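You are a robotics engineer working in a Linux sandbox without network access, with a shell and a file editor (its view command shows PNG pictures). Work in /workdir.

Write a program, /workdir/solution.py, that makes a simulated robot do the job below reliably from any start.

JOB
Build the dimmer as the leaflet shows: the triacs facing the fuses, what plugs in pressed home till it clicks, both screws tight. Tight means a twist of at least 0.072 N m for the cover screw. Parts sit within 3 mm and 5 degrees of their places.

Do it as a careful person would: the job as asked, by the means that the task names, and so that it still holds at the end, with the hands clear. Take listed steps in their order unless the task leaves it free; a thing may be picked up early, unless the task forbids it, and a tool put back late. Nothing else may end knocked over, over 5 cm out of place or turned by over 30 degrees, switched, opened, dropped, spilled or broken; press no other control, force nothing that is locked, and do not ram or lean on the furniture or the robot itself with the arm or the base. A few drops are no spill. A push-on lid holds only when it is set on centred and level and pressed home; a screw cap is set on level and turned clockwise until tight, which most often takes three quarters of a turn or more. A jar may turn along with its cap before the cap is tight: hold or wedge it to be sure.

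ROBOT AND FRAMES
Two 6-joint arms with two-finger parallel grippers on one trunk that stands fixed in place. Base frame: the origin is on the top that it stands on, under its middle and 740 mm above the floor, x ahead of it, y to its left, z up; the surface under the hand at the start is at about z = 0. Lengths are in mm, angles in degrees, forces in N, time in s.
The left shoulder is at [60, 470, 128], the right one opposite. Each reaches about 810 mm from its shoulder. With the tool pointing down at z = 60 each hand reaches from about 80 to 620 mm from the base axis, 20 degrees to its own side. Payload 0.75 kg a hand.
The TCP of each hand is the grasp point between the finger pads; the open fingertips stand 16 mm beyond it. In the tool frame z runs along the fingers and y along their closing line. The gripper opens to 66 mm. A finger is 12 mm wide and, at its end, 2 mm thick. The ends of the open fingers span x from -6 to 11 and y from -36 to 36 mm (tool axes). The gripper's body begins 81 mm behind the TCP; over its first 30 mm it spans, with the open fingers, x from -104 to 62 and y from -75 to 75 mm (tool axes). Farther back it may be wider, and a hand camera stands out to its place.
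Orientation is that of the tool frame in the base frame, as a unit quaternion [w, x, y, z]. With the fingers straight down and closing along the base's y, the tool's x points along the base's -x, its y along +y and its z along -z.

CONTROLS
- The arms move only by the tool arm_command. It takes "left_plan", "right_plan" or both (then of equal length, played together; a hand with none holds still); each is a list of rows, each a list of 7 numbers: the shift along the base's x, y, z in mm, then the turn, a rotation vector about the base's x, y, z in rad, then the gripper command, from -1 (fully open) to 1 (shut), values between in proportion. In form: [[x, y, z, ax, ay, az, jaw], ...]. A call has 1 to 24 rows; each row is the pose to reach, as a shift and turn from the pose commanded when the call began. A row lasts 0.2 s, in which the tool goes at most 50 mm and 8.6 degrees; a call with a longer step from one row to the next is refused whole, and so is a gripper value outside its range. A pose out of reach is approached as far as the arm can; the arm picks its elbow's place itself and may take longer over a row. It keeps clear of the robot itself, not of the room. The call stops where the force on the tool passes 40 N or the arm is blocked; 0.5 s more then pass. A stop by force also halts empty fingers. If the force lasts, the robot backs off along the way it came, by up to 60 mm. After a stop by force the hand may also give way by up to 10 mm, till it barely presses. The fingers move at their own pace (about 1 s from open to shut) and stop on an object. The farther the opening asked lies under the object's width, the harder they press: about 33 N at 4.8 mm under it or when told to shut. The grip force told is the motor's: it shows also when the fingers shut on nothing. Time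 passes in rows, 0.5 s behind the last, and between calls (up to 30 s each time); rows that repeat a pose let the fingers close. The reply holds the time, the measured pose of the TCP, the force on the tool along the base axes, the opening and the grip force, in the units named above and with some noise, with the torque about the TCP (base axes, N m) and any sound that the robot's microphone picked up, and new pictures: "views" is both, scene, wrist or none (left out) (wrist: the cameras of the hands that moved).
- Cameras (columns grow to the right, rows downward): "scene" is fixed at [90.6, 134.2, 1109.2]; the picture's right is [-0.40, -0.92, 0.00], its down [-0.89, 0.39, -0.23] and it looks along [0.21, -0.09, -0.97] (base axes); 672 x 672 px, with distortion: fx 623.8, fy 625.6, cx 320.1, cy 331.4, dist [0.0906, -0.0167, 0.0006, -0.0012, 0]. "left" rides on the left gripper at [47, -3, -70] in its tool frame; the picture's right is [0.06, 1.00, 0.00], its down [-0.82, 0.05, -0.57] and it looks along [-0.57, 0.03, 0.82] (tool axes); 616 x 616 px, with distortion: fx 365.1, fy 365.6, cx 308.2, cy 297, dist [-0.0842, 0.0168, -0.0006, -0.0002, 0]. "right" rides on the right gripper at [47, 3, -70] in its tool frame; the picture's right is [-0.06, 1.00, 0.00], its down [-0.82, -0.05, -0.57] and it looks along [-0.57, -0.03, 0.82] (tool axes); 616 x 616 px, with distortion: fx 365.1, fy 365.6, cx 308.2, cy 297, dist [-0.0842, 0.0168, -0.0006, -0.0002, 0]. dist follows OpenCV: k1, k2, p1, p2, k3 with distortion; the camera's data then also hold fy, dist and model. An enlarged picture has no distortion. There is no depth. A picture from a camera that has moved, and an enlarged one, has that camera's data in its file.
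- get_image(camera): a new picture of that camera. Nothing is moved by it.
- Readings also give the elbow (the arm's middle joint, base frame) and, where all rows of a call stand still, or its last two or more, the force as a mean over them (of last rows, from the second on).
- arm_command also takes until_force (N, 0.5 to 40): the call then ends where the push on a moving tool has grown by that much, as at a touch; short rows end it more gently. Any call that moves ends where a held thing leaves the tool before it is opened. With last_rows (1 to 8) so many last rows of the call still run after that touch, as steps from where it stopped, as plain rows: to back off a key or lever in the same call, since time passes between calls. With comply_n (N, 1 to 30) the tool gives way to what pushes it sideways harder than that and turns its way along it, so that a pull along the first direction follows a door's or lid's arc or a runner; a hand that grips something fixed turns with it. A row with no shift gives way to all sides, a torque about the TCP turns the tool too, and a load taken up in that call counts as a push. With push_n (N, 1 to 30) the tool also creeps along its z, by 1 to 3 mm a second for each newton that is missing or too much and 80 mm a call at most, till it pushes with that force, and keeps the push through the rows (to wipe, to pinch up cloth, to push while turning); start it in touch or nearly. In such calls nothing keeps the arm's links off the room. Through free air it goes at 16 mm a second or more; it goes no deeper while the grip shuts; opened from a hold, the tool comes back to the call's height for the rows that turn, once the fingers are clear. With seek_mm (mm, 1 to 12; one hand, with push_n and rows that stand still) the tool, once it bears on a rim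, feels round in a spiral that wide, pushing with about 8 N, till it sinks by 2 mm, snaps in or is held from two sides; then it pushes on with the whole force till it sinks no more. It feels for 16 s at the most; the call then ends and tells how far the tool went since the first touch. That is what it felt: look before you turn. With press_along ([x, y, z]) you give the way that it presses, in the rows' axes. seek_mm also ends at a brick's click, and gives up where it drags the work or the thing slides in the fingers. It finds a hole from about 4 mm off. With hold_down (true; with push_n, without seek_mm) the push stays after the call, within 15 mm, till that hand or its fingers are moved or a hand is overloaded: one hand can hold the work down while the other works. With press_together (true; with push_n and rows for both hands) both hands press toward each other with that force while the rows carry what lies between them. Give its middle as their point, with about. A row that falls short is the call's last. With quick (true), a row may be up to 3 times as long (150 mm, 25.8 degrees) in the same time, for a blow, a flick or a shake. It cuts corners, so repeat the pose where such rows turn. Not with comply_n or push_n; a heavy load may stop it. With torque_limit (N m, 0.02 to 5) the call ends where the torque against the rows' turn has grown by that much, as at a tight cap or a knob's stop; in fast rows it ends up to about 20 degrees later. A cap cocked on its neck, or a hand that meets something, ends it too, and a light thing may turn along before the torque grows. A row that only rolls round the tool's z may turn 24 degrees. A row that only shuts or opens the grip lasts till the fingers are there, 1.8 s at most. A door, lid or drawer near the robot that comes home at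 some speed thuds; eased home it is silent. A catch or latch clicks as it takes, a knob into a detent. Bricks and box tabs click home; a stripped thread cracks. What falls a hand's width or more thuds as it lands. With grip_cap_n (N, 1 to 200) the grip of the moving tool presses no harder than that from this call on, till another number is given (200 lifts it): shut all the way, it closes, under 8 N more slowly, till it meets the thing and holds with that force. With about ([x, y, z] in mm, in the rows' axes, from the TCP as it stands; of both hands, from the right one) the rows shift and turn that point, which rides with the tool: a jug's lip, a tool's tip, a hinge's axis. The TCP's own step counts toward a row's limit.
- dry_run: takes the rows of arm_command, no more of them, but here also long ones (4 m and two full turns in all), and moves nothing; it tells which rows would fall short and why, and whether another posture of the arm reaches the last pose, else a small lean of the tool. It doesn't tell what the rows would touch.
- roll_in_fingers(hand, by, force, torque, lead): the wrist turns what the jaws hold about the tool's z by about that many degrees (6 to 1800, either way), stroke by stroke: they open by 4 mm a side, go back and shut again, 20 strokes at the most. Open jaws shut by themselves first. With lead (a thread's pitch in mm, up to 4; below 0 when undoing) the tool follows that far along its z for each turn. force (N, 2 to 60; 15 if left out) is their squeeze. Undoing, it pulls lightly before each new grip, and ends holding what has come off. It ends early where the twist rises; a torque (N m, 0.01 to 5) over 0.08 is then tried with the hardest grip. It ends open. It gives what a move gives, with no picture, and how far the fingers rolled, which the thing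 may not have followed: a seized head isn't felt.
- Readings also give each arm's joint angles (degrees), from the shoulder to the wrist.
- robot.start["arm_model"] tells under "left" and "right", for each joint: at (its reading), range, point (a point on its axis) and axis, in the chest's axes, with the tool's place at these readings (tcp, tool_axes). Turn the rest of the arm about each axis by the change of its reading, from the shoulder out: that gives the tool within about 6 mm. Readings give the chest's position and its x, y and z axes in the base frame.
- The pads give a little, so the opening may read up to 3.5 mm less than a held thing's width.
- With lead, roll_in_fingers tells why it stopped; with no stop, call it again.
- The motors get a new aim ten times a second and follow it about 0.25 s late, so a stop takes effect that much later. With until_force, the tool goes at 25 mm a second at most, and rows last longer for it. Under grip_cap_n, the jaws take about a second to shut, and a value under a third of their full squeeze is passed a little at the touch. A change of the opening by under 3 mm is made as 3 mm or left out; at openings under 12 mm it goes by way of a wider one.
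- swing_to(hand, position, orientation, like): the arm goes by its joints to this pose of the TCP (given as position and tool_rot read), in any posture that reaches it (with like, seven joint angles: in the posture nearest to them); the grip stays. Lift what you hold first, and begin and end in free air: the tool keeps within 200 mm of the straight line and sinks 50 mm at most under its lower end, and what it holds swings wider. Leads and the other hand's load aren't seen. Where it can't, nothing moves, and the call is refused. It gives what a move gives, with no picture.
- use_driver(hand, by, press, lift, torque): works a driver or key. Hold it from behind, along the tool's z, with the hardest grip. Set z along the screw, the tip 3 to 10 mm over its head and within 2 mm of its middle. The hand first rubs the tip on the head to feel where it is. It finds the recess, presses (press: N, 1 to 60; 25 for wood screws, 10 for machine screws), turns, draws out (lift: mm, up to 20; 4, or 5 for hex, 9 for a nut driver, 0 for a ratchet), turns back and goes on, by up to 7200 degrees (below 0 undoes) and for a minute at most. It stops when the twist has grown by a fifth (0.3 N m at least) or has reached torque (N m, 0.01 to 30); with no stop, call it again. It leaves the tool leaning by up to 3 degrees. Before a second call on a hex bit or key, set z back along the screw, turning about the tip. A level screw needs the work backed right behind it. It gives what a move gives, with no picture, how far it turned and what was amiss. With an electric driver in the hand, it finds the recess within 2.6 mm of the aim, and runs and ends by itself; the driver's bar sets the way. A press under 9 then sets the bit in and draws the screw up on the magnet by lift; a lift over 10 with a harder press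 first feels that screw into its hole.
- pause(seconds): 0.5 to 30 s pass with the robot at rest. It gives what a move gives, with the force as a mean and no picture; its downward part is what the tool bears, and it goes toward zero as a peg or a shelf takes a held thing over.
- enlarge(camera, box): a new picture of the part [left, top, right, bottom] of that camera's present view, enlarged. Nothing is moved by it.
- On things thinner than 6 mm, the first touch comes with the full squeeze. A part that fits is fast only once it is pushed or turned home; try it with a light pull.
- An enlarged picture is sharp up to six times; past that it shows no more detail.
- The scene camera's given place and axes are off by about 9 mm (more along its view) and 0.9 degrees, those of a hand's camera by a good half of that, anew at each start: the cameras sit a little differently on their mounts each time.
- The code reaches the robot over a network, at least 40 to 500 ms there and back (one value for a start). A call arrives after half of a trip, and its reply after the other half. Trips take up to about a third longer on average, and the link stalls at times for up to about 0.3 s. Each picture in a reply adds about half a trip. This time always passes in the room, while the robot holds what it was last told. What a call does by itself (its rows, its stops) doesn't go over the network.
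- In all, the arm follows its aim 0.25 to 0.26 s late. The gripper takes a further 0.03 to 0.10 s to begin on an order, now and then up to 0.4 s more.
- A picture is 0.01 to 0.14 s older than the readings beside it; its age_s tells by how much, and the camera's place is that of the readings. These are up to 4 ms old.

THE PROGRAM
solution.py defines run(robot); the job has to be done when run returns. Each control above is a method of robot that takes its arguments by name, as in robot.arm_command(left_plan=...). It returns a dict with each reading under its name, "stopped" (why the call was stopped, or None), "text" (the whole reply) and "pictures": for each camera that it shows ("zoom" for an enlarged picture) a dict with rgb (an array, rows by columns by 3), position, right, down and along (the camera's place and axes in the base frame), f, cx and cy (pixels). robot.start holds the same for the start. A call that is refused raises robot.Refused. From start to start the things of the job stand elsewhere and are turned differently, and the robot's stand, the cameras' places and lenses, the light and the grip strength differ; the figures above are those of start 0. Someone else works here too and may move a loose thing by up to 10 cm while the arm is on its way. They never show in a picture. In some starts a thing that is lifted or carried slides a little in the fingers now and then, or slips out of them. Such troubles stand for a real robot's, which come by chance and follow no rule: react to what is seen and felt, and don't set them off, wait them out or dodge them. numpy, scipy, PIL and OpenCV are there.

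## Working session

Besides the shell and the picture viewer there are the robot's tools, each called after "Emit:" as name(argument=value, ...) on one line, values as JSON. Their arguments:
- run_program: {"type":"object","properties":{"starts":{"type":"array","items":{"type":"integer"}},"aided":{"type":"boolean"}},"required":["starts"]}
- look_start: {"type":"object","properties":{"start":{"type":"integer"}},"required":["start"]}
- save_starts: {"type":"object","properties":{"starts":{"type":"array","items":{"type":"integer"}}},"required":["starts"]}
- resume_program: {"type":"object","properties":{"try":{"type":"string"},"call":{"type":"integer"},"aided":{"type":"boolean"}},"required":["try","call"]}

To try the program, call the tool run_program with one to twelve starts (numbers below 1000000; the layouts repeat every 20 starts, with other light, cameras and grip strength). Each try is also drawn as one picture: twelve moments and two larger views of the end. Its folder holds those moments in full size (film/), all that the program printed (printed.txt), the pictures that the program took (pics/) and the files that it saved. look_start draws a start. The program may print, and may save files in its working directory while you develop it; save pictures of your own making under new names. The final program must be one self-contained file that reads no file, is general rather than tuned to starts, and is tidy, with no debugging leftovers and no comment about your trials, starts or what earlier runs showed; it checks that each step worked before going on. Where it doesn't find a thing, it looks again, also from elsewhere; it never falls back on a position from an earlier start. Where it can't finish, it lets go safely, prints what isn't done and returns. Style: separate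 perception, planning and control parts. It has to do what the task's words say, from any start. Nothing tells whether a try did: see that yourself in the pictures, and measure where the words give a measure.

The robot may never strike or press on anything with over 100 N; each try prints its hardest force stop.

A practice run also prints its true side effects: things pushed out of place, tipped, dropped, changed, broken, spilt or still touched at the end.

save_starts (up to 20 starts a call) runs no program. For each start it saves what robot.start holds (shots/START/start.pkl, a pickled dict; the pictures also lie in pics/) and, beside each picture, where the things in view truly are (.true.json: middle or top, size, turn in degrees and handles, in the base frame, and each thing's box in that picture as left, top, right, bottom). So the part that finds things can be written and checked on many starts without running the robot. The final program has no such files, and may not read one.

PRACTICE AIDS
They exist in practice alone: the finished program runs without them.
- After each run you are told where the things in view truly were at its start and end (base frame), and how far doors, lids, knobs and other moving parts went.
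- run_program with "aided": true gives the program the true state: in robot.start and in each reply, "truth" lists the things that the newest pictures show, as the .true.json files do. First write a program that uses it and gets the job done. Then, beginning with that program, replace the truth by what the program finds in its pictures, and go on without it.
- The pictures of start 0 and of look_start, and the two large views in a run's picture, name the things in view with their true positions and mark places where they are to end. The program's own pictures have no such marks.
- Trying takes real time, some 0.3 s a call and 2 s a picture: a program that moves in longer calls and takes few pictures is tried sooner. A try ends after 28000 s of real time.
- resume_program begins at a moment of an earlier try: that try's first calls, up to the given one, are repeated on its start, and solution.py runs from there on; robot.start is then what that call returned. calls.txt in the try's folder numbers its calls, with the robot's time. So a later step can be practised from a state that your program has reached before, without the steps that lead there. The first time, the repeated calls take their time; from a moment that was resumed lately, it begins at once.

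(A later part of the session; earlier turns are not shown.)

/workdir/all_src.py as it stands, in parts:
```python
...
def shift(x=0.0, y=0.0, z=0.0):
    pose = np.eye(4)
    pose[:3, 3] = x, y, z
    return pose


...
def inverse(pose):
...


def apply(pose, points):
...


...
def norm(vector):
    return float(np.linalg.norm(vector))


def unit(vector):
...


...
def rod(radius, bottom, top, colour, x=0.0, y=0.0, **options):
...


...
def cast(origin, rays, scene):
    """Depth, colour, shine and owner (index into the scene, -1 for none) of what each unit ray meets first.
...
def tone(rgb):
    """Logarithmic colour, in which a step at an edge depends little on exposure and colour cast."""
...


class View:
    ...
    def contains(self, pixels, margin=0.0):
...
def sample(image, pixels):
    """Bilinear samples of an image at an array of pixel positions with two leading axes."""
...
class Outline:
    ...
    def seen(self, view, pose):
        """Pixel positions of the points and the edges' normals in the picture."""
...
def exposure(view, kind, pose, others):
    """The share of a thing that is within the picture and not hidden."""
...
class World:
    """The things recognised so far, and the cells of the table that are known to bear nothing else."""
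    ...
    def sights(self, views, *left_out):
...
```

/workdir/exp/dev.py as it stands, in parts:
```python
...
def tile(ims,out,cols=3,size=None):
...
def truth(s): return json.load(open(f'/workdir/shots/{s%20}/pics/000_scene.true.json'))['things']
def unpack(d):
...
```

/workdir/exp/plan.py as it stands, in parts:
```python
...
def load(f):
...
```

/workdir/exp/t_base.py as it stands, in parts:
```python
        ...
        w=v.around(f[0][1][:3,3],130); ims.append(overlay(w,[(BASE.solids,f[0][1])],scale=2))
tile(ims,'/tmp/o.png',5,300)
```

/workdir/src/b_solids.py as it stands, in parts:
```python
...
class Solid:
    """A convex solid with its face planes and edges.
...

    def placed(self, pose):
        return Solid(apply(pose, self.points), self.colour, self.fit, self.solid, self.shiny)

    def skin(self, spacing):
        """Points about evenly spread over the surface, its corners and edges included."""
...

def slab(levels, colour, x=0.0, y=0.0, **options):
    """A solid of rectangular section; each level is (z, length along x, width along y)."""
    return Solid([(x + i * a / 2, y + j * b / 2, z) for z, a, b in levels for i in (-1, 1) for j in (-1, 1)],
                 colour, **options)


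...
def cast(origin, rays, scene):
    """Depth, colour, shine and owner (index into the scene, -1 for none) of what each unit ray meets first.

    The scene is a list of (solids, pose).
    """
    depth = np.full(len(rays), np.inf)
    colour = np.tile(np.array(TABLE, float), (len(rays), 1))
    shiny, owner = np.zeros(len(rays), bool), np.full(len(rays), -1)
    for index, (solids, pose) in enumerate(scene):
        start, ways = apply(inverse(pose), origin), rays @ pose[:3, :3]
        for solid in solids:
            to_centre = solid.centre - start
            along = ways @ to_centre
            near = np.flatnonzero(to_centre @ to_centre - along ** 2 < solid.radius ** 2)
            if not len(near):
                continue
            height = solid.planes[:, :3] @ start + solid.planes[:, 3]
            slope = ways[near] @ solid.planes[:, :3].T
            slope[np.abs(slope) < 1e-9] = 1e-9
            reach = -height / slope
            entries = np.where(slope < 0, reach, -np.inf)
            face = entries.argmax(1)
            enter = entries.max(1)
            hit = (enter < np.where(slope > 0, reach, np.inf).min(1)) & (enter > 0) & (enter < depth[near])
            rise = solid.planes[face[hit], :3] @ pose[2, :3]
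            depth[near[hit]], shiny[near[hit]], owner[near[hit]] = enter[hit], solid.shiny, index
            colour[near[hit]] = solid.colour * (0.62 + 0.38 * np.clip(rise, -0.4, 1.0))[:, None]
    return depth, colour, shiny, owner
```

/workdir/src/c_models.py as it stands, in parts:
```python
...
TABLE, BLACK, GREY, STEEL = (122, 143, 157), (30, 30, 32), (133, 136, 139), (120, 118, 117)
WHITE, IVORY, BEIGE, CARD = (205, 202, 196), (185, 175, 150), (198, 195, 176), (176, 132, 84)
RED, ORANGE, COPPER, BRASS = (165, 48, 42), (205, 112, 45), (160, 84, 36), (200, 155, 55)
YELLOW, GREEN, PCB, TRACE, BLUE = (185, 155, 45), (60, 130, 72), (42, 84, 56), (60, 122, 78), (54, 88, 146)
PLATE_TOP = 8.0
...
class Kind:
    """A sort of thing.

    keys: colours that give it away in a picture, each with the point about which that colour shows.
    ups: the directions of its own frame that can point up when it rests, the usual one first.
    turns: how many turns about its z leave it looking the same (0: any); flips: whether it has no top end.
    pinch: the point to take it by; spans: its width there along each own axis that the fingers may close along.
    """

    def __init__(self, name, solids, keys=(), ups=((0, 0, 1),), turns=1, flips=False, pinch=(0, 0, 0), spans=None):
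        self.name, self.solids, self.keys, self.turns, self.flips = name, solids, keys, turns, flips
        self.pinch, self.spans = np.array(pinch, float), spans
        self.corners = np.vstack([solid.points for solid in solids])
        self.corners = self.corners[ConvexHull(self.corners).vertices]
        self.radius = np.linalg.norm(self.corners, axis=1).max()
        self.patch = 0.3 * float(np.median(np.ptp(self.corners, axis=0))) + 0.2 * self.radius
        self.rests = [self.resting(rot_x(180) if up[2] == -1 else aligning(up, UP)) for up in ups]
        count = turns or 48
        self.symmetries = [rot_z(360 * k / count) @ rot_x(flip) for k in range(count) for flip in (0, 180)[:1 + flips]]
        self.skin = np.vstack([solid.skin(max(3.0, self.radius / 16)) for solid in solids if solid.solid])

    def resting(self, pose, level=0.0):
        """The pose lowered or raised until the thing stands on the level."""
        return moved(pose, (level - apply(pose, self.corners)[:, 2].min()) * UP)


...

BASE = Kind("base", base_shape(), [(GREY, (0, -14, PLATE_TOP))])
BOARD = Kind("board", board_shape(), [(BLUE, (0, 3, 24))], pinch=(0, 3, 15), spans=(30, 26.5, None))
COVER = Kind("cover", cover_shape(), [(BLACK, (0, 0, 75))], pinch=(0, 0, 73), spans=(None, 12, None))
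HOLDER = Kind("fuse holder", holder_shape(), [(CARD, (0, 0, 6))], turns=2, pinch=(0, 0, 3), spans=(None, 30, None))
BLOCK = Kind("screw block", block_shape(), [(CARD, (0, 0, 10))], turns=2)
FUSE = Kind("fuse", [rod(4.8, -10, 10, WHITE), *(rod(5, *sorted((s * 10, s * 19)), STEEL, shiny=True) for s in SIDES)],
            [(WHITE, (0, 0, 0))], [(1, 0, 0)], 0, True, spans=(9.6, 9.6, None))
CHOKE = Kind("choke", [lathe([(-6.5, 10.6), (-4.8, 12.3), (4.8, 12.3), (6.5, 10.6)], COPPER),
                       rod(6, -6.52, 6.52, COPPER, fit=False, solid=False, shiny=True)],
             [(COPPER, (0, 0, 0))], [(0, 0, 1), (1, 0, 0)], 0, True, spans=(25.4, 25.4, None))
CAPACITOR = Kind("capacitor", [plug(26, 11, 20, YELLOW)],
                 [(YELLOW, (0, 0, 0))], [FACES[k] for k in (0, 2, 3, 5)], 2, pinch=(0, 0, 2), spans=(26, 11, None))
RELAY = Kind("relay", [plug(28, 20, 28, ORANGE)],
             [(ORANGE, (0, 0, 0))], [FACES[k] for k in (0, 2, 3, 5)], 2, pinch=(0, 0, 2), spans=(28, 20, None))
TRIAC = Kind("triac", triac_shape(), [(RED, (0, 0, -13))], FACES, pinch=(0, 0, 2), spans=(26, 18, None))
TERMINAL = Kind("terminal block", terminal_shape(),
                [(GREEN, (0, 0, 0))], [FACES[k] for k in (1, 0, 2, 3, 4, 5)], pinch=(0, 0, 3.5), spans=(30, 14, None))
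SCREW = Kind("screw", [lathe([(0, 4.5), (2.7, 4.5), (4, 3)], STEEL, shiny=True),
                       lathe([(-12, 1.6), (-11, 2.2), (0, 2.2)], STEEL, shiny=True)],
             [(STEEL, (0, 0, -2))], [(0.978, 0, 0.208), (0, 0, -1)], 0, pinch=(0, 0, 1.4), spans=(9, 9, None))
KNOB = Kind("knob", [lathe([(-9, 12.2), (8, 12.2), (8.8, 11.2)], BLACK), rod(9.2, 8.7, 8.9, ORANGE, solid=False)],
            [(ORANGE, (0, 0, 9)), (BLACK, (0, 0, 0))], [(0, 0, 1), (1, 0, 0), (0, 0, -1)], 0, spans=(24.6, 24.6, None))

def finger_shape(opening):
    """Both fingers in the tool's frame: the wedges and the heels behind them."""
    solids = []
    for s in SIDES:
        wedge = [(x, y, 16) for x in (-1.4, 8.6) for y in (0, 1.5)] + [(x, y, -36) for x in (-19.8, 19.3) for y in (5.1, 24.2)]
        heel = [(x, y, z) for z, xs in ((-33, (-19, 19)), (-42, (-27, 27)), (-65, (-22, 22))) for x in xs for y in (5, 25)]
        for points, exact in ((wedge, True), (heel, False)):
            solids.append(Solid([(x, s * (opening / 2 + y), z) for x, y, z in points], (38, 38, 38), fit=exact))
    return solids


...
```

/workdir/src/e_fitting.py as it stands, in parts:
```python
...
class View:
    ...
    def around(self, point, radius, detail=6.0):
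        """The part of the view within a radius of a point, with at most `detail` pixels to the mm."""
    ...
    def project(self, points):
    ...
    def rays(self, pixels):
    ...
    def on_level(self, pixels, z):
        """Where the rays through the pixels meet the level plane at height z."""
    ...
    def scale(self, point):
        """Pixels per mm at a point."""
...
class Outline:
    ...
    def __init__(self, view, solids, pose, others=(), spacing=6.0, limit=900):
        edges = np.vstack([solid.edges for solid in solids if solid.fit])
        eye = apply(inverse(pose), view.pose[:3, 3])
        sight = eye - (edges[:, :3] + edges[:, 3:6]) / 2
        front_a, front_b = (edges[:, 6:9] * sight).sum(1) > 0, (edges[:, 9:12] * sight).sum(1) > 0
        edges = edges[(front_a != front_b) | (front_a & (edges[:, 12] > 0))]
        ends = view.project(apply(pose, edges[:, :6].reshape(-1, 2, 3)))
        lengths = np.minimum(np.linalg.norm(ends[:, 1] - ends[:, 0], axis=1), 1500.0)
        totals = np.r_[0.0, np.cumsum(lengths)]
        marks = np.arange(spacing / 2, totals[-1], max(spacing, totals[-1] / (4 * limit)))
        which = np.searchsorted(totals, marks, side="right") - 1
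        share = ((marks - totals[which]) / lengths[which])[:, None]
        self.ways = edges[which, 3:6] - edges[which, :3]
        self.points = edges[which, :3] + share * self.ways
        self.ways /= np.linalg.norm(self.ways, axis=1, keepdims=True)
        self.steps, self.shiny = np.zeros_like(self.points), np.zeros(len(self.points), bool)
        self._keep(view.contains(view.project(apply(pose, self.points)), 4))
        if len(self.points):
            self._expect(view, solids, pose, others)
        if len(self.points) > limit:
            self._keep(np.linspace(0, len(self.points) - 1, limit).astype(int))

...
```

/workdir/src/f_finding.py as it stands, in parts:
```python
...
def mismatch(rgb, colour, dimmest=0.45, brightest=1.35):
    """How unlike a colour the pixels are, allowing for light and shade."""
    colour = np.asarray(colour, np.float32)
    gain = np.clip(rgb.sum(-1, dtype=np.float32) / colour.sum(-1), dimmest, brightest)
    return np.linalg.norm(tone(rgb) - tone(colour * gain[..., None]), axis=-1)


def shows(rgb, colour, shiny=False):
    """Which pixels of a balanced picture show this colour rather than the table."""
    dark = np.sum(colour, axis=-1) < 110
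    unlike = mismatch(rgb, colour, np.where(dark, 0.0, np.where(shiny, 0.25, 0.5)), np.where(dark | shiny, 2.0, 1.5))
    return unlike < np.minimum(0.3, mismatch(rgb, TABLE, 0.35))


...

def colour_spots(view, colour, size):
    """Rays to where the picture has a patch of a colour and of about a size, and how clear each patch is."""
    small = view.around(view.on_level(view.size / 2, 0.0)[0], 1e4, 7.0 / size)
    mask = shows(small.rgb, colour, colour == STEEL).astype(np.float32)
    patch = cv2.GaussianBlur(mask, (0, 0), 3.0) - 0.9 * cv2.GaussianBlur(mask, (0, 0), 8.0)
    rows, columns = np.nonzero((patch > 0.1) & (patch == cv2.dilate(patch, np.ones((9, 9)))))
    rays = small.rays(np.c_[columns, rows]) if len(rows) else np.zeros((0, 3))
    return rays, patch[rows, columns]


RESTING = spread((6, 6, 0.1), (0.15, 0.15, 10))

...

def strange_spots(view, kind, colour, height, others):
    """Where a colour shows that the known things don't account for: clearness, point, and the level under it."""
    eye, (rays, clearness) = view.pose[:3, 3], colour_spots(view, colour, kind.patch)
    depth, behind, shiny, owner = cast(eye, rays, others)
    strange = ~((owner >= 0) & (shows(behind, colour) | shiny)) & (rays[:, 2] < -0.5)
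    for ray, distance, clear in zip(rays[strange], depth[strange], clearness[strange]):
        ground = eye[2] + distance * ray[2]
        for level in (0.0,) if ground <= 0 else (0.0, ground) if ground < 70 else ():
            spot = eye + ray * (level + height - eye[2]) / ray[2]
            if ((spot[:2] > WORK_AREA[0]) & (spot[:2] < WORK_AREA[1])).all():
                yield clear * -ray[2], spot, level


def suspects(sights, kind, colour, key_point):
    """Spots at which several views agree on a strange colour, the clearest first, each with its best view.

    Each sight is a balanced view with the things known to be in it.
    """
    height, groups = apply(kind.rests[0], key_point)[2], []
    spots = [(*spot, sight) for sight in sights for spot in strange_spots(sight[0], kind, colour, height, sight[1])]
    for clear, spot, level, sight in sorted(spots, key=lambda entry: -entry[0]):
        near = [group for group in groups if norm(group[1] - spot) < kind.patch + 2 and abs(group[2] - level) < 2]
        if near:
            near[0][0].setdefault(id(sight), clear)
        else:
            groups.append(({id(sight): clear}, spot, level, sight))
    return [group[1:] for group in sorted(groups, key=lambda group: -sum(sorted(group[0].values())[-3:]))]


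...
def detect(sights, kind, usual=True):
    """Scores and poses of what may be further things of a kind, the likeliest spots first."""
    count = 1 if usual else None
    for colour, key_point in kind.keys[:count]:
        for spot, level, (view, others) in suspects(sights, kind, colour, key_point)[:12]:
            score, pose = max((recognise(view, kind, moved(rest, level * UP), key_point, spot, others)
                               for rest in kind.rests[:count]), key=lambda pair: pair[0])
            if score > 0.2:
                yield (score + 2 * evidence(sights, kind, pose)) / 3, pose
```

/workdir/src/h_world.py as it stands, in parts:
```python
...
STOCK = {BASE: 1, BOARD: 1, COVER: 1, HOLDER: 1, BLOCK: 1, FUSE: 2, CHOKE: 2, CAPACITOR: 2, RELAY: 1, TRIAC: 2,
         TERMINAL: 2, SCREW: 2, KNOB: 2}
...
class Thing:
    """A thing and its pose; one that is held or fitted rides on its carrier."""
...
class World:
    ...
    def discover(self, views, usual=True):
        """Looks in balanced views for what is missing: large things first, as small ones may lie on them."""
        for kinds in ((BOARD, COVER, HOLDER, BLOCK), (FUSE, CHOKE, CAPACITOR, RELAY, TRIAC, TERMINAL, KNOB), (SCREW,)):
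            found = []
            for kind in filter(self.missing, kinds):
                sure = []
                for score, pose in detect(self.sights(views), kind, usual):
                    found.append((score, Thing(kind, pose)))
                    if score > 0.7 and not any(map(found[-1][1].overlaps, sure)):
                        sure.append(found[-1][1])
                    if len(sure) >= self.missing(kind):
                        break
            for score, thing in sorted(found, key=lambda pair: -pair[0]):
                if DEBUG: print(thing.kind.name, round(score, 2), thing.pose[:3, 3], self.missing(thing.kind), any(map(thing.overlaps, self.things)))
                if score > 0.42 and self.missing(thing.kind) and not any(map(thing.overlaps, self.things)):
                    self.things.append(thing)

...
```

```bash
cd /workdir && python3 - <<'E'
s=open('/workdir/src/b_solids.py').read()
s=s.replace('''    def placed(self, pose):
        return Solid(apply(pose, self.points), self.colour, self.fit, self.solid, self.shiny)

''','')
s=s.replace('''def slab(levels''','''class Shape(list):
    """The solids of one thing, with their bounding spheres and the edges that a pose may be measured by."""

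    def __init__(self, solids):
        super().__init__(solids)
        self.centres, self.radii = np.array([solid.centre for solid in self]), np.array([solid.radius for solid in self])
        self.edges = np.vstack([solid.edges for solid in self if solid.fit])

    def within(self, apex, axis, angle):
        """The solids that may reach into a cone."""
        offsets = self.centres - apex
        distances = np.linalg.norm(offsets, axis=1)
        aside = np.arccos(np.clip(offsets @ axis / distances, -1, 1)) - np.arcsin(np.minimum(self.radii / distances, 1))
        return itertools.compress(self, (aside < angle) | (self.radii > distances))


def slab(levels''')
s=s.replace('''    for index, (solids, pose) in enumerate(scene):
        start, ways = apply(inverse(pose), origin), rays @ pose[:3, :3]
        for solid in solids:
''','''    axis = unit(rays.sum(0))
    angle = math.acos(np.clip((rays @ axis).min(initial=1.0), -1, 1))
    for index, (solids, pose) in enumerate(scene):
        start, ways = apply(inverse(pose), origin), rays @ pose[:3, :3]
        for solid in solids.within(start, axis @ pose[:3, :3], angle):
''').replace('The scene is a list of (solids, pose).','The scene is a list of (shape, pose).')
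open('/workdir/src/b_solids.py','w').write(s)
s=open('/workdir/src/e_fitting.py').read()
s=s.replace('''        edges = np.vstack([solid.edges for solid in solids if solid.fit])
        eye = apply(inverse(pose), view.pose[:3, 3])''','''        edges, eye = solids.edges, apply(inverse(pose), view.pose[:3, 3])''')
open('/workdir/src/e_fitting.py','w').write(s)
s=open('/workdir/src/c_models.py').read()
s=s.replace('self.name, self.solids, self.keys, self.turns, self.flips = name, solids,','self.name, self.solids, self.keys, self.turns, self.flips = name, Shape(solids),')
s=s.replace('''fit=exact))
    return solids''','''fit=exact))
    return Shape(solids)''')
s=s.replace('''        self.patch = 0.3 * float(np.median(np.ptp(self.corners, axis=0))) + 0.2 * self.radius
''','')
s=s.replace('keys: colours that give it away in a picture, each with the point about which that colour shows.','keys: colours that give it away in a picture, each with the middle and the breadth of its patch.')
for a,b in [('(GREY, (0, -14, PLATE_TOP))','(GREY, (0, -14, PLATE_TOP), 175)'),('(BLUE, (0, 3, 24))','(BLUE, (0, 3, 22), 32)'),('(BLACK, (0, 0, 75))','(BLACK, (0, 0, 77), 38)'),
 ('(CARD, (0, 0, 6))','(CARD, (0, 0, 5), 46)'),('(CARD, (0, 0, 10))','(CARD, (0, 0, 9), 48)'),('(WHITE, (0, 0, 0))','(WHITE, (0, 0, 0), 14)'),('(COPPER, (0, 0, 0))','(COPPER, (0, 0, 0), 23)'),
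 ('(YELLOW, (0, 0, 0))','(YELLOW, (0, 0, 0), 24)'),('(ORANGE, (0, 0, 0))','(ORANGE, (0, 0, 0), 31)'),('(RED, (0, 0, -13))','(RED, (0, 0, -13), 20)'),('(GREEN, (0, 0, 0))','(GREEN, (0, 0, 0), 27)'),
 ('(STEEL, (0, 0, -2))','(STEEL, (0, 0, -2), 9.5)'),('(ORANGE, (0, 0, 9)), (BLACK, (0, 0, 0))','(ORANGE, (0, 0, 9), 16), (BLACK, (0, 0, 0), 23)')]:
    assert a in s,a; s=s.replace(a,b)
open('/workdir/src/c_models.py','w').write(s)
s=open('/workdir/src/f_finding.py').read()
a=s.index('def colour_spots'); b=s.index('RESTING =')
s=s[:a]+'''def colour_spots(view, colour, breadth):
    """Rays to the middles of the patches of a colour that have about a breadth, and how well each matches it."""
    small = view.around(view.on_level(view.size / 2, 0.0)[0], 1e4, 24.0 / breadth)
    mask = np.uint8(shows(small.rgb, colour, colour == STEEL))
    for shape, pose in view.fingers:
        for solid in shape:
            cv2.fillConvexPoly(mask, cv2.convexHull(np.int32(small.project(apply(pose, solid.points)))), 0)
    mask = cv2.morphologyEx(mask, cv2.MORPH_OPEN, np.ones((2, 2), np.uint8))
    mask = cv2.morphologyEx(mask, cv2.MORPH_CLOSE, cv2.getStructuringElement(cv2.MORPH_ELLIPSE, (9, 9)))
    _, _, stats, middles = cv2.connectedComponentsWithStats(mask)
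    scales = np.array([small.scale(point) for point in small.on_level(middles, 0.0)])
    match = 1 - np.abs(np.log2(np.sqrt(stats[:, cv2.CC_STAT_AREA]) / (scales * breadth)))
    match[0] = 0.0
    return small.rays(middles)[match > 0], match[match > 0]


'''+s[b:]
s=s.replace('''def strange_spots(view, kind, colour, height, others):
    """Where a colour shows that the known things don't account for: clearness, point, and the level under it."""
    eye, (rays, clearness) = view.pose[:3, 3], colour_spots(view, colour, kind.patch)''','''def strange_spots(view, others, colour, height, breadth):
    """Where a colour shows that the known things don't account for: clearness, point, and the level under it."""
    eye, (rays, clearness) = view.pose[:3, 3], colour_spots(view, colour, breadth)''')
s=s.replace('def suspects(sights, kind, colour, key_point):','def suspects(sights, colour, height, breadth):')
s=s.replace('''    height, groups = apply(kind.rests[0], key_point)[2], []
    spots = [(*spot, sight) for sight in sights for spot in strange_spots(sight[0], kind, colour, height, sight[1])]
''','''    spots = [(*spot, sight) for sight in sights for spot in strange_spots(*sight, colour, height, breadth)]
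    groups = []
''').replace('< kind.patch + 2 and','< 0.4 * breadth + 2 and')
s=s.replace('''    for colour, key_point in kind.keys[:count]:
        for spot, level, (view, others) in suspects(sights, kind, colour, key_point)[:12]:''','''    for colour, key_point, breadth in kind.keys[:count]:
        for spot, level, (view, others) in suspects(sights, colour, apply(kind.rests[0], key_point)[2], breadth)[:8]:''')
open('/workdir/src/f_finding.py','w').write(s)
E
./py -m cProfile -o /tmp/prof exp/t_stock.py runs/019_start0; python3 -c "
import pstats; pstats.Stats('/tmp/prof').sort_stats('cumtime').print_stats(22)" | tail -26 | cut -c1-120
```

```text
screw block 0.86 [487.91 209.4    0.01] 1 False
cover 0.81 [455.39 460.81  -0.01] 1 False
board 0.72 [433.7  -18.45  -0.01] 1 False
fuse holder 0.69 [486.91 207.65   0.  ] 1 True
fuse holder 0.58 [325.38 453.12   0.  ] 1 False
terminal block 0.84 [115.58  58.86   7.  ] 2 False
terminal block 0.84 [140.49 226.88   7.  ] 1 False
triac 0.79 [209.7  502.59   9.  ] 2 False
relay 0.76 [124.32 325.46  10.  ] 1 False
capacitor 0.76 [193.07 116.86   5.5 ] 2 False
triac 0.76 [321.06 378.81   9.  ] 1 False
knob 0.74 [270.46 -36.79   8.99] 2 False
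knob 0.71 [288.25  54.8    9.  ] 1 False
capacitor 0.7 [486.6  322.79   5.5 ] 1 False
choke 0.58 [213.54 261.61   6.52] 2 False
choke 0.53 [200.97 326.41   6.52] 1 False
choke 0.47 [120.27 322.15   6.52] 0 True
choke 0.47 [270.29 -36.73   6.52] 0 True
choke 0.44 [288.12  54.39   6.52] 0 True
choke 0.33 [273.34 -41.17   6.52] 0 True
fuse 0.32 [389.59 -67.76   5.  ] 2 True
fuse 0.32 [397.91  35.41   5.  ] 2 True
choke 0.28 [193.88 114.65   6.52] 0 True
fuse 0.18 [454.1    8.71  14.05] 2 False
screw 0.58 [473.03 272.28   4.44] 2 False
screw 0.53 [388.34 338.59   4.44] 1 False
screw 0.52 [ 260.9  -153.43    4.44] 0 False
runs/019_start0 t 8 0 missing ['fuse']
   base 0.78 -1 | screw 0.83 -1 | cover 0.88 8 | board 0.69 12 | fuse  0.63 -1 | termi 0.84 11 | termi 0.84 10 | triac 0.79 8 | relay 0.73 -1 | capac 0.76 10 | triac 0.77 9 | knob 0.73 12 | knob 0.74 11 | capac 0.70 9 | choke 0.55 9 | choke 0.56 10 | screw 0.52 11 | screw 0.44 13

   ncalls  tottime  percall  cumtime  percall filename:lineno(function)
    511/1    0.004    0.000    9.239    9.239 {built-in method builtins.exec}
        1    0.002    0.002    9.239    9.239 exp/t_stock.py:1(<module>)
        1    0.001    0.001    7.570    7.570 /workdir/all_src.py:953(discover)
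       39    0.001    0.000    7.518    0.193 /workdir/all_src.py:834(detect)
11509/8136    0.004    0.000    3.740    0.000 {built-in method builtins.max}
       86    0.002    0.000    3.737    0.043 /workdir/all_src.py:839(<genexpr>)
       43    0.018    0.000    3.734    0.087 /workdir/all_src.py:772(recognise)
       12    0.008    0.001    3.490    0.291 /workdir/all_src.py:807(suspects)
      559    0.007    0.000    3.449    0.006 /workdir/all_src.py:794(strange_spots)
      144    0.057    0.000    3.312    0.023 /workdir/all_src.py:734(colour_spots)
     2319    0.508    0.000    2.818    0.001 /workdir/all_src.py:697(mismatch)
      865    0.042    0.000    2.798    0.003 /workdir/all_src.py:704(shows)
    83130    2.163    0.000    2.163    0.000 {method 'reduce' of 'numpy.ufunc' objects}
       61    0.065    0.001    1.688    0.028 /workdir/all_src.py:757(track)
     1566    0.672    0.000    1.509    0.001 /workdir/all_src.py:216(cast)
      376    0.006    0.000    1.367    0.004 /workdir/all_src.py:653(search_edges)
      577    0.035    0.000    1.138    0.002 /workdir/all_src.py:711(coverage)
    628/1    0.003    0.000    1.058    1.058 <frozen importlib._bootstrap>:1349(_find_and_load)
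    626/1    0.002    0.000    1.058    1.058 <frozen importlib._bootstrap>:1304(_find_and_load_unlocked)
    599/1    0.001    0.000    1.058    1.058 <frozen importlib._bootstrap>:911(_load_unlocked)
    489/1    0.001    0.000    1.058    1.058 <frozen importlib._bootstrap_external>:1017(exec_module)
```

```bash
cd /workdir && cat > /tmp/a.py <<'E'
from dev import *
ims=[]
for name,col in (('fuse',WHITE),('choke',COPPER)):
  for n in (0,1,9,12,14,17):
    d=pickle.load(open(f'runs/019_start{n}/survey.pkl','rb')); views=[unpack(v) for v in d['views']]
    u=[u for u in truth(n) if name in u['name']][0]
    p=np.array(u['centre']); k=0
    for v in views:
        if v.contains(v.project(p),45) and k<1 and exposure(v,KNOB,shift(*p),v.fingers)>.9:
            x,y=v.project(p).astype(int); c=v.rgb[y-45:y+45,x-45:x+45]; ims.append(cv2.resize(c[:,:,::-1],(180,180),interpolation=cv2.INTER_CUBIC)); k+=1
            m=shows(c,col); ims.append(cv2.resize(np.uint8(m)[...,None].repeat(3,2)*255,(180,180))); print(name,n,np.percentile(c[m],[20,50,80],axis=0).ravel() if m.any() else None)
tile(ims,'/tmp/o.png',8,180)
E
./py /tmp/a.py
```

```text
fuse 0 [114. 107.  91. 144. 128. 121. 203. 201. 192.]
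fuse 1 [120.  104.   82.  142.  121.   97.  177.  177.  170.8]
fuse 9 [123.  105.   82.  142.  119.   91.  171.  171.6 164. ]
fuse 12 [126. 108.  84. 148. 124.  92. 155. 143. 137.]
fuse 14 [120.  106.   83.  143.  121.   96.  165.8 162.8 156. ]
fuse 17 [117. 100.  80. 140. 118.  91. 160. 146. 139.]
choke 0 [ 86.  43.  15. 107.  52.  23. 149.  81.  41.]
choke 1 [106.  54.  23. 163.  87.  41. 213. 123.  64.]
choke 9 [106.   53.   22.  158.5  82.   37.  209.  117.   59. ]
choke 12 [ 97.  49.  20. 166.  85.  36. 230. 129.  65.]
choke 14 [ 98.   49.   21.  151.   80.   36.  196.  111.6  57.6]
choke 17 [ 86.   45.   21.  131.5  64.   27.  163.   86.   40. ]
```

View /tmp/o.png

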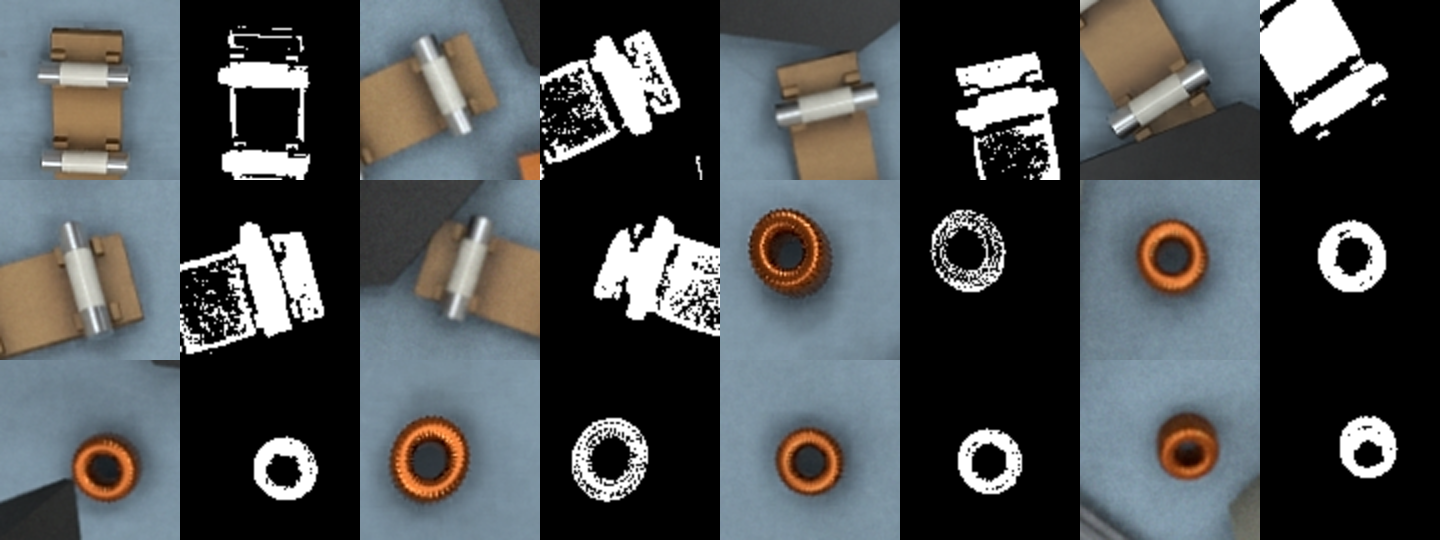

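```bash
cd /workdir && python3 - <<'E'
s=open('/workdir/src/c_models.py').read()
s=s.replace('(176, 132, 84)','(160, 124, 84)').replace('rod(6, -6.52, 6.52, COPPER, fit=False, solid=False, shiny=True)','rod(5.5, -6.52, 6.52, (55, 48, 45), fit=False, solid=False, shiny=True)').replace('(160, 84, 36)','(160, 82, 35)')
open('/workdir/src/c_models.py','w').write(s)
s=open('/workdir/src/f_finding.py').read()
s=s.replace('''    unlike = mismatch(rgb, colour, np.where(dark, 0.0, np.where(shiny, 0.25, 0.5)), np.where(dark | shiny, 2.0, 1.5))
    return unlike < np.minimum(0.3, mismatch(rgb, TABLE, 0.35))''','''    vivid = np.minimum(np.ptp(tone(colour), axis=-1) / 0.8, 1.0)
    dimmest = np.where(dark, 0.0, np.where(shiny, 0.25, 0.5 - 0.15 * vivid))
    unlike = mismatch(rgb, colour, dimmest, np.where(dark | shiny, 2.0, 1.5))
    return unlike < np.minimum(0.17 + 0.13 * vivid, mismatch(rgb, TABLE, 0.35) + 0.1 * dark)''')
s=s.replace('''    colour = np.asarray(colour, np.float32)
    gain = np.clip(rgb.sum(-1, dtype=np.float32) / colour.sum(-1), dimmest, brightest)
    return np.linalg.norm(tone(rgb) - tone(colour * gain[..., None]), axis=-1)''','''    colour, ones = np.asarray(colour, np.float32), np.ones(3, np.float32)
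    gain = np.float32(np.clip((rgb @ ones) / (colour @ ones), dimmest, brightest))
    return np.sqrt((tone(rgb) - tone(colour * gain[..., None])) ** 2 @ ones)''')
open('/workdir/src/f_finding.py','w').write(s)
E
./py exp/t_stock.py runs/019_start*
```

```text
runs/019_start0 t 6 0 missing ['fuse']
   base 0.77 -1 | screw 0.84 -1 | cover 0.88 8 | board 0.68 12 | fuse  0.73 -1 | fuse 0.85 8 | termi 0.84 11 | termi 0.82 10 | triac 0.80 8 | relay 0.73 -1 | capac 0.76 10 | triac 0.78 9 | knob 0.73 12 | capac 0.70 9 | knob 0.73 11 | choke 0.56 9 | choke 0.57 9 | screw 0.51 11 | screw 0.58 482
runs/019_start1 t 6 0 missing ['fuse holder', 'fuse']
   base 0.91 -1 | cover 0.89 5 | screw 0.83 -1 | board 0.58 5 | termi 0.81 3 | termi 0.82 3 | capac 0.72 2 | knob 0.74 4 | knob 0.69 3 | capac 0.69 5 | triac 0.71 3 | triac 0.70 3 | choke 0.60 4 | choke 0.55 3 | relay 0.47 -1 | screw 0.59 7 | screw 0.54 4
runs/019_start12 t 6 0 missing []
   base 0.92 -1 | cover 0.82 10 | screw 0.82 -1 | board 0.73 10 | fuse  0.73 -1 | termi 0.84 7 | termi 0.84 6 | relay 0.78 -1 | fuse 0.78 5 | knob 0.77 8 | triac 0.75 4 | capac 0.78 6 | capac 0.72 6 | triac 0.74 5 | knob 0.72 9 | fuse 0.65 5 | choke 0.58 5 | choke 0.56 8 | screw 0.65 10 | screw 0.54 10
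runs/019_start14 t 7 0 missing ['fuse holder', 'fuse']
   base 0.92 -1 | screw 0.82 -1 | cover 0.85 10 | board 0.63 15 | termi 0.81 12 | termi 0.80 7 | triac 0.72 9 | capac 0.72 12 | knob 0.74 13 | capac 0.70 16 | knob 0.69 10 | triac 0.60 7 | relay 0.60 5 | choke 0.63 3 | choke 0.59 7 | screw 0.67 278 | screw 0.60 10
runs/019_start17 t 7 0 missing ['fuse']
   base 0.90 -1 | cover 0.85 10 | screw 0.78 -1 | board 0.68 13 | fuse  0.62 -1 | termi 0.75 12 | termi 0.74 10 | capac 0.70 13 | triac 0.71 9 | knob 0.65 12 | triac 0.66 9 | capac 0.62 9 | knob 0.65 7 | relay 0.55 -1 | choke 0.55 7 | choke 0.47 6 | screw 0.50 12 | screw 0.43 7
runs/019_start9 t 7 0 missing ['fuse holder', 'fuse']
   base 0.69 -1 | screw 0.89 -1 | cover 0.88 13 | board 0.66 19 | termi 0.82 17 | termi 0.79 16 | triac 0.73 11 | capac 0.74 13 | knob 0.76 17 | triac 0.72 10 | knob 0.74 14 | capac 0.66 16 | relay 0.61 -1 | choke 0.60 12 | choke 0.62 8 | screw 0.64 9 | screw 0.49 11
```

```bash
cd /workdir && for n in 1 9 17; do ./py exp/t_stock.py runs/019_start$n | grep -E "^(fuse|screw|relay)"; echo; done
```

```text
screw block 0.8 [494.51 210.34   0.01] 1 False
fuse holder 0.74 [498.06 213.92  -0.  ] 1 True
relay 0.47 [171.16 554.08  10.  ] 1 False
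fuse 0.34 [240.98 502.44   5.  ] 2 False
relay 0.32 [ 72.54 -73.57  10.  ] 0 True
relay 0.28 [192.87 320.63  10.  ] 0 True
screw 0.58 [381.28  68.07   4.44] 2 False
screw 0.57 [470.08 303.7    4.44] 1 False
screw 0.39 [352.15 -13.82  22.24] 0 False
screw 0.37 [188.29 177.62  22.34] 0 False

screw block 0.9 [506.64 227.33  -0.  ] 1 False
fuse holder 0.75 [507.23 228.89  -0.  ] 1 True
relay 0.6 [297.3  442.67  10.  ] 1 False
fuse 0.35 [544.4  -27.14   5.  ] 2 True
fuse 0.32 [509.37  60.4    5.  ] 2 True
fuse 0.3 [478.71 -67.76  19.02] 2 False
relay 0.28 [228.54  91.77  10.  ] 0 True
screw 0.66 [259.52 390.69   4.44] 2 False
screw 0.54 [511.22 311.82   4.44] 1 False
screw 0.49 [184.01  78.98  22.34] 0 False
screw 0.46 [255.53 -15.17  22.34] 0 False

screw block 0.75 [455.52 174.3    0.01] 1 False
fuse holder 0.66 [456.52 174.02   0.  ] 1 True
fuse holder 0.56 [203.22 463.95   0.  ] 1 False
relay 0.58 [437.66 259.43   9.99] 1 False
fuse 0.38 [ 485.8  -136.27    5.  ] 2 True
fuse 0.38 [484.95 -46.26   5.  ] 2 True
fuse 0.36 [507.41 128.     5.  ] 2 False
relay 0.29 [139.15 -71.68  10.  ] 0 True
fuse 0.23 [ 407.75 -145.35   17.74] 2 False
fuse 0.17 [ 407.51 -151.49    5.  ] 2 True
screw 0.58 [344.34 -74.86   4.44] 2 False
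screw 0.53 [194.76  52.72   4.44] 1 False
screw 0.35 [188.97 228.69  21.9 ] 0 False
screw 0.21 [467.38 -84.11   4.44] 0 True
```

```bash
cd /workdir && cat > /tmp/a.py <<'E'
from dev import *
ims=[]
for n in (1,9,17,14):
    d=pickle.load(open(f'runs/019_start{n}/survey.pkl','rb')); views=[unpack(v) for v in d['views']]
    p=np.mean([u['centre'] for u in truth(n) if 'fuse' in u['name']],axis=0); k=0
    for v in views:
        if v.contains(v.project(p),5) and k<2 and exposure(v,KNOB,shift(*p),v.fingers)>.5:
            c=v.around(p,70).rgb; k+=1
            ims+=[c[:,:,::-1]]+[np.uint8(shows(c,col))[...,None].repeat(3,2)*255 for col in (CARD,WHITE)]
    W=World(); print(n,p,[s[:2] for s in suspects(W.sights(views),CARD,5,46)])
tile(ims,'/tmp/o.png',6,240)
E
./py /tmp/a.py
```

```text
1 [216. 506.  11.] [(array([494.58, 212.63,   5.  ]), 0.0), (array([215.88, 505.45,   5.  ]), 0.0), (array([561.66, 255.23,   5.  ]), 0.0), (array([385.79, 158.45,   5.  ]), 0.0), (array([239.84, 503.42,   5.  ]), 0.0), (array([387.53, 308.26,   5.  ]), 0.0), (array([577.63, 328.11,   5.  ]), 0.0), (array([357.28, 289.29,   5.  ]), 0.0), (array([360.42, 160.12,   5.  ]), 0.0)]
9 [203.  510.5  11. ] [(array([505.59, 225.2 ,   5.  ]), 0.0), (array([204.52, 517.35,   5.  ]), 0.0), (array([296.39, 444.05,   5.  ]), 0.0), (array([559.05, 245.34,   5.  ]), 0.0), (array([376.62, 135.23,   5.  ]), 0.0), (array([508.81, 256.84,   5.  ]), 0.0)]
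17 [199.5 459.5  11. ] [(array([453.91, 171.94,   5.  ]), 0.0), (array([204.06, 463.44,   5.  ]), 0.0), (array([439. , 263.8,   5. ]), 0.0), (array([515.21, 260.04,   5.  ]), 0.0), (array([339.84, 253.82,   5.  ]), 0.0), (array([504.42, 190.13,   5.  ]), 0.0), (array([195.41, 605.64,   5.  ]), 0.0), (array([317.9 ,  96.24,   5.  ]), 0.0)]
14 [258.5 431.5  11. ] [(array([501.87, 228.04,   5.  ]), 0.0), (array([257.95, 438.53,   5.  ]), 0.0), (array([501.9 , 204.77,   5.  ]), 0.0), (array([555.86, 247.2 ,   5.  ]), 0.0), (array([393.03, 319.8 ,   5.  ]), 0.0), (array([393.95, 153.5 ,   5.  ]), 0.0), (array([378.76, 134.77,   5.  ]), 0.0), (array([361.43, 319.04,   5.  ]), 0.0), (array([572.44, 322.17,   5.  ]), 0.0)]
```

View /tmp/o.png

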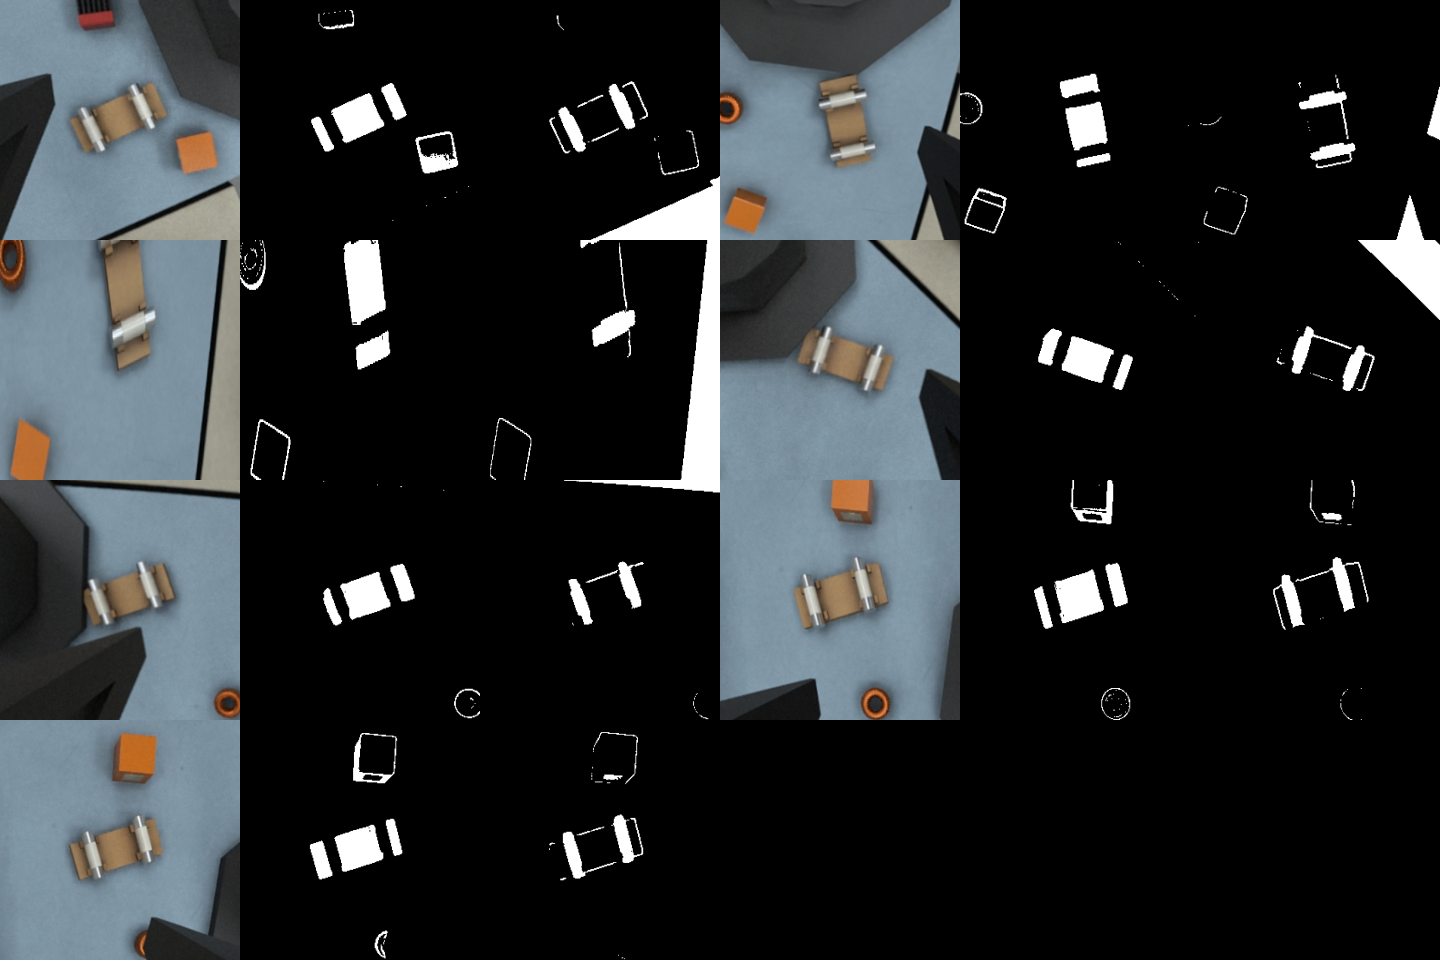

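```bash
cd /workdir && python3 - <<'E'
s=open('/workdir/src/h_world.py').read()
a=s.index('            found = []\n'); b=s.index('            for score, thing in sorted')
s=s[:a]+'''            found = [(score, Thing(kind, pose)) for kind in filter(self.missing, kinds)
                     for score, pose in detect(self.sights(views), kind, usual)]
'''+s[b:]
open('/workdir/src/h_world.py','w').write(s)
s=open('/workdir/src/f_finding.py').read()
s=s.replace('cv2.MORPH_OPEN, np.ones((2, 2), np.uint8))','cv2.MORPH_OPEN, np.ones((3, 3), np.uint8))')
open('/workdir/src/f_finding.py','w').write(s)
s=open('/workdir/src/c_models.py').read()
s=s.replace('(WHITE, (0, 0, 0), 14)','(WHITE, (0, 0, 0), 16)')
open('/workdir/src/c_models.py','w').write(s)
E
./py exp/t_stock.py runs/019_start* | grep -v "^  "
cat >> exp/dev.py <<'E'
KINDS={k.name:k for k in STOCK}
def loadworld(n,W=None):
    W=W or World(); th,W.bare,off=pickle.load(open(f'/tmp/world{n}.pkl','rb')); W.things=[Thing(KINDS[k],p) for k,p in th]; return W
E
cat > /tmp/a.py <<'E'
from dev import *
import collections
R=collections.defaultdict(list)
for n in (0,1,9,12,14,17):
    d=pickle.load(open(f'runs/019_start{n}/survey.pkl','rb')); views=[unpack(v) for v in d['views']]; W=loadworld(n)
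    for t in W.things:
        for v,o in W.sights(views,t):
            if exposure(v,t.kind,t.pose,o)>.9:
                px=v.project(apply(t.pose,t.kind.corners)); g=np.stack(np.meshgrid(*np.linspace(px.min(0),px.max(0),40).T),-1)
                _,c,sh,ow=cast(v.pose[:3,3],v.rays(g),[(t.kind.solids,t.pose),*o]); seen=sample(v.rgb,g).reshape(-1,3)
                for col in {tuple(s.colour) for s in t.kind.solids}:
                    m=(ow==0)&(np.abs(c/(c.sum(1,keepdims=True)+1e-6)-np.array(col)/sum(col)).max(1)<1e-4)&(c.sum(1)>0.9*sum(col))&(c.sum(1)<1.01*sum(col))
                    if m.sum()>30: R[t.kind.name,col].append(np.median(seen[m],axis=0))
for (k,col),v in sorted(R.items()): v=np.array(v); print(k,np.array(col),len(v),np.median(v,0),(tone(v)-tone(v).mean(1,keepdims=True)).std(0),tone(v).mean(1).std().round(2))
E
./py /tmp/a.py
```

```text
runs/019_start0 t 8 0 missing []
runs/019_start1 t 8 0 missing []
runs/019_start12 t 8 0 missing []
runs/019_start14 t 9 0 missing []
runs/019_start17 t 9 0 missing []
runs/019_start9 t 8 0 missing []
base [133. 136. 139.] 5 [126. 131. 137.] [0. 0. 0.] 0.02
board [42. 84. 56.] 8 [42.5 76.5 55.5] [0.03 0.04 0.01] 0.09
board [ 54.  88. 146.] 6 [ 60.5  92.5 146. ] [0.07 0.01 0.06] 0.11
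board [120. 118. 117.] 1 [114. 119. 116.] [0. 0. 0.] 0.0
capacitor [185. 155.  45.] 36 [176.  148.5  48.5] [0.04 0.03 0.07] 0.06
choke [55. 48. 45.] 38 [44.  30.  17.5] [0.21 0.03 0.2 ] 0.24
choke [160.  82.  35.] 38 [153.75  84.5   41.25] [0.07 0.02 0.07] 0.16
cover [30. 30. 32.] 9 [60.5 62.  62. ] [0.03 0.01 0.04] 0.16
cover [198. 195. 176.] 9 [190. 189. 174.] [0. 0. 0.] 0.02
fuse [120. 118. 117.] 42 [144.25 149.25 149.75] [0.01 0.01 0.02] 0.13
fuse [205. 202. 196.] 42 [190.   191.75 183.75] [0.01 0.   0.01] 0.04
knob [30. 30. 32.] 50 [50.5 46.  41. ] [0.06 0.03 0.08] 0.14
knob [205. 112.  45.] 50 [189. 108.  44.] [0.04 0.02 0.07] 0.05
relay [205. 112.  45.] 15 [194. 119.  53.] [0.08 0.04 0.12] 0.12
screw [120. 118. 117.] 54 [100.   107.25 111.5 ] [0.02 0.01 0.02] 0.11
screw block [160. 124.  84.] 23 [173. 137.  97.] [0.02 0.01 0.03] 0.04
terminal block [30. 30. 32.] 37 [41.  61.5 47. ] [0.06 0.07 0.02] 0.16
terminal block [ 60. 130.  72.] 37 [ 61. 122.  77.] [0.02 0.03 0.01] 0.05
triac [30. 30. 32.] 41 [35. 36. 37.] [0.01 0.01 0.01] 0.19
triac [165.  48.  42.] 41 [150.  56.  53.] [0.05 0.02 0.03] 0.07
```

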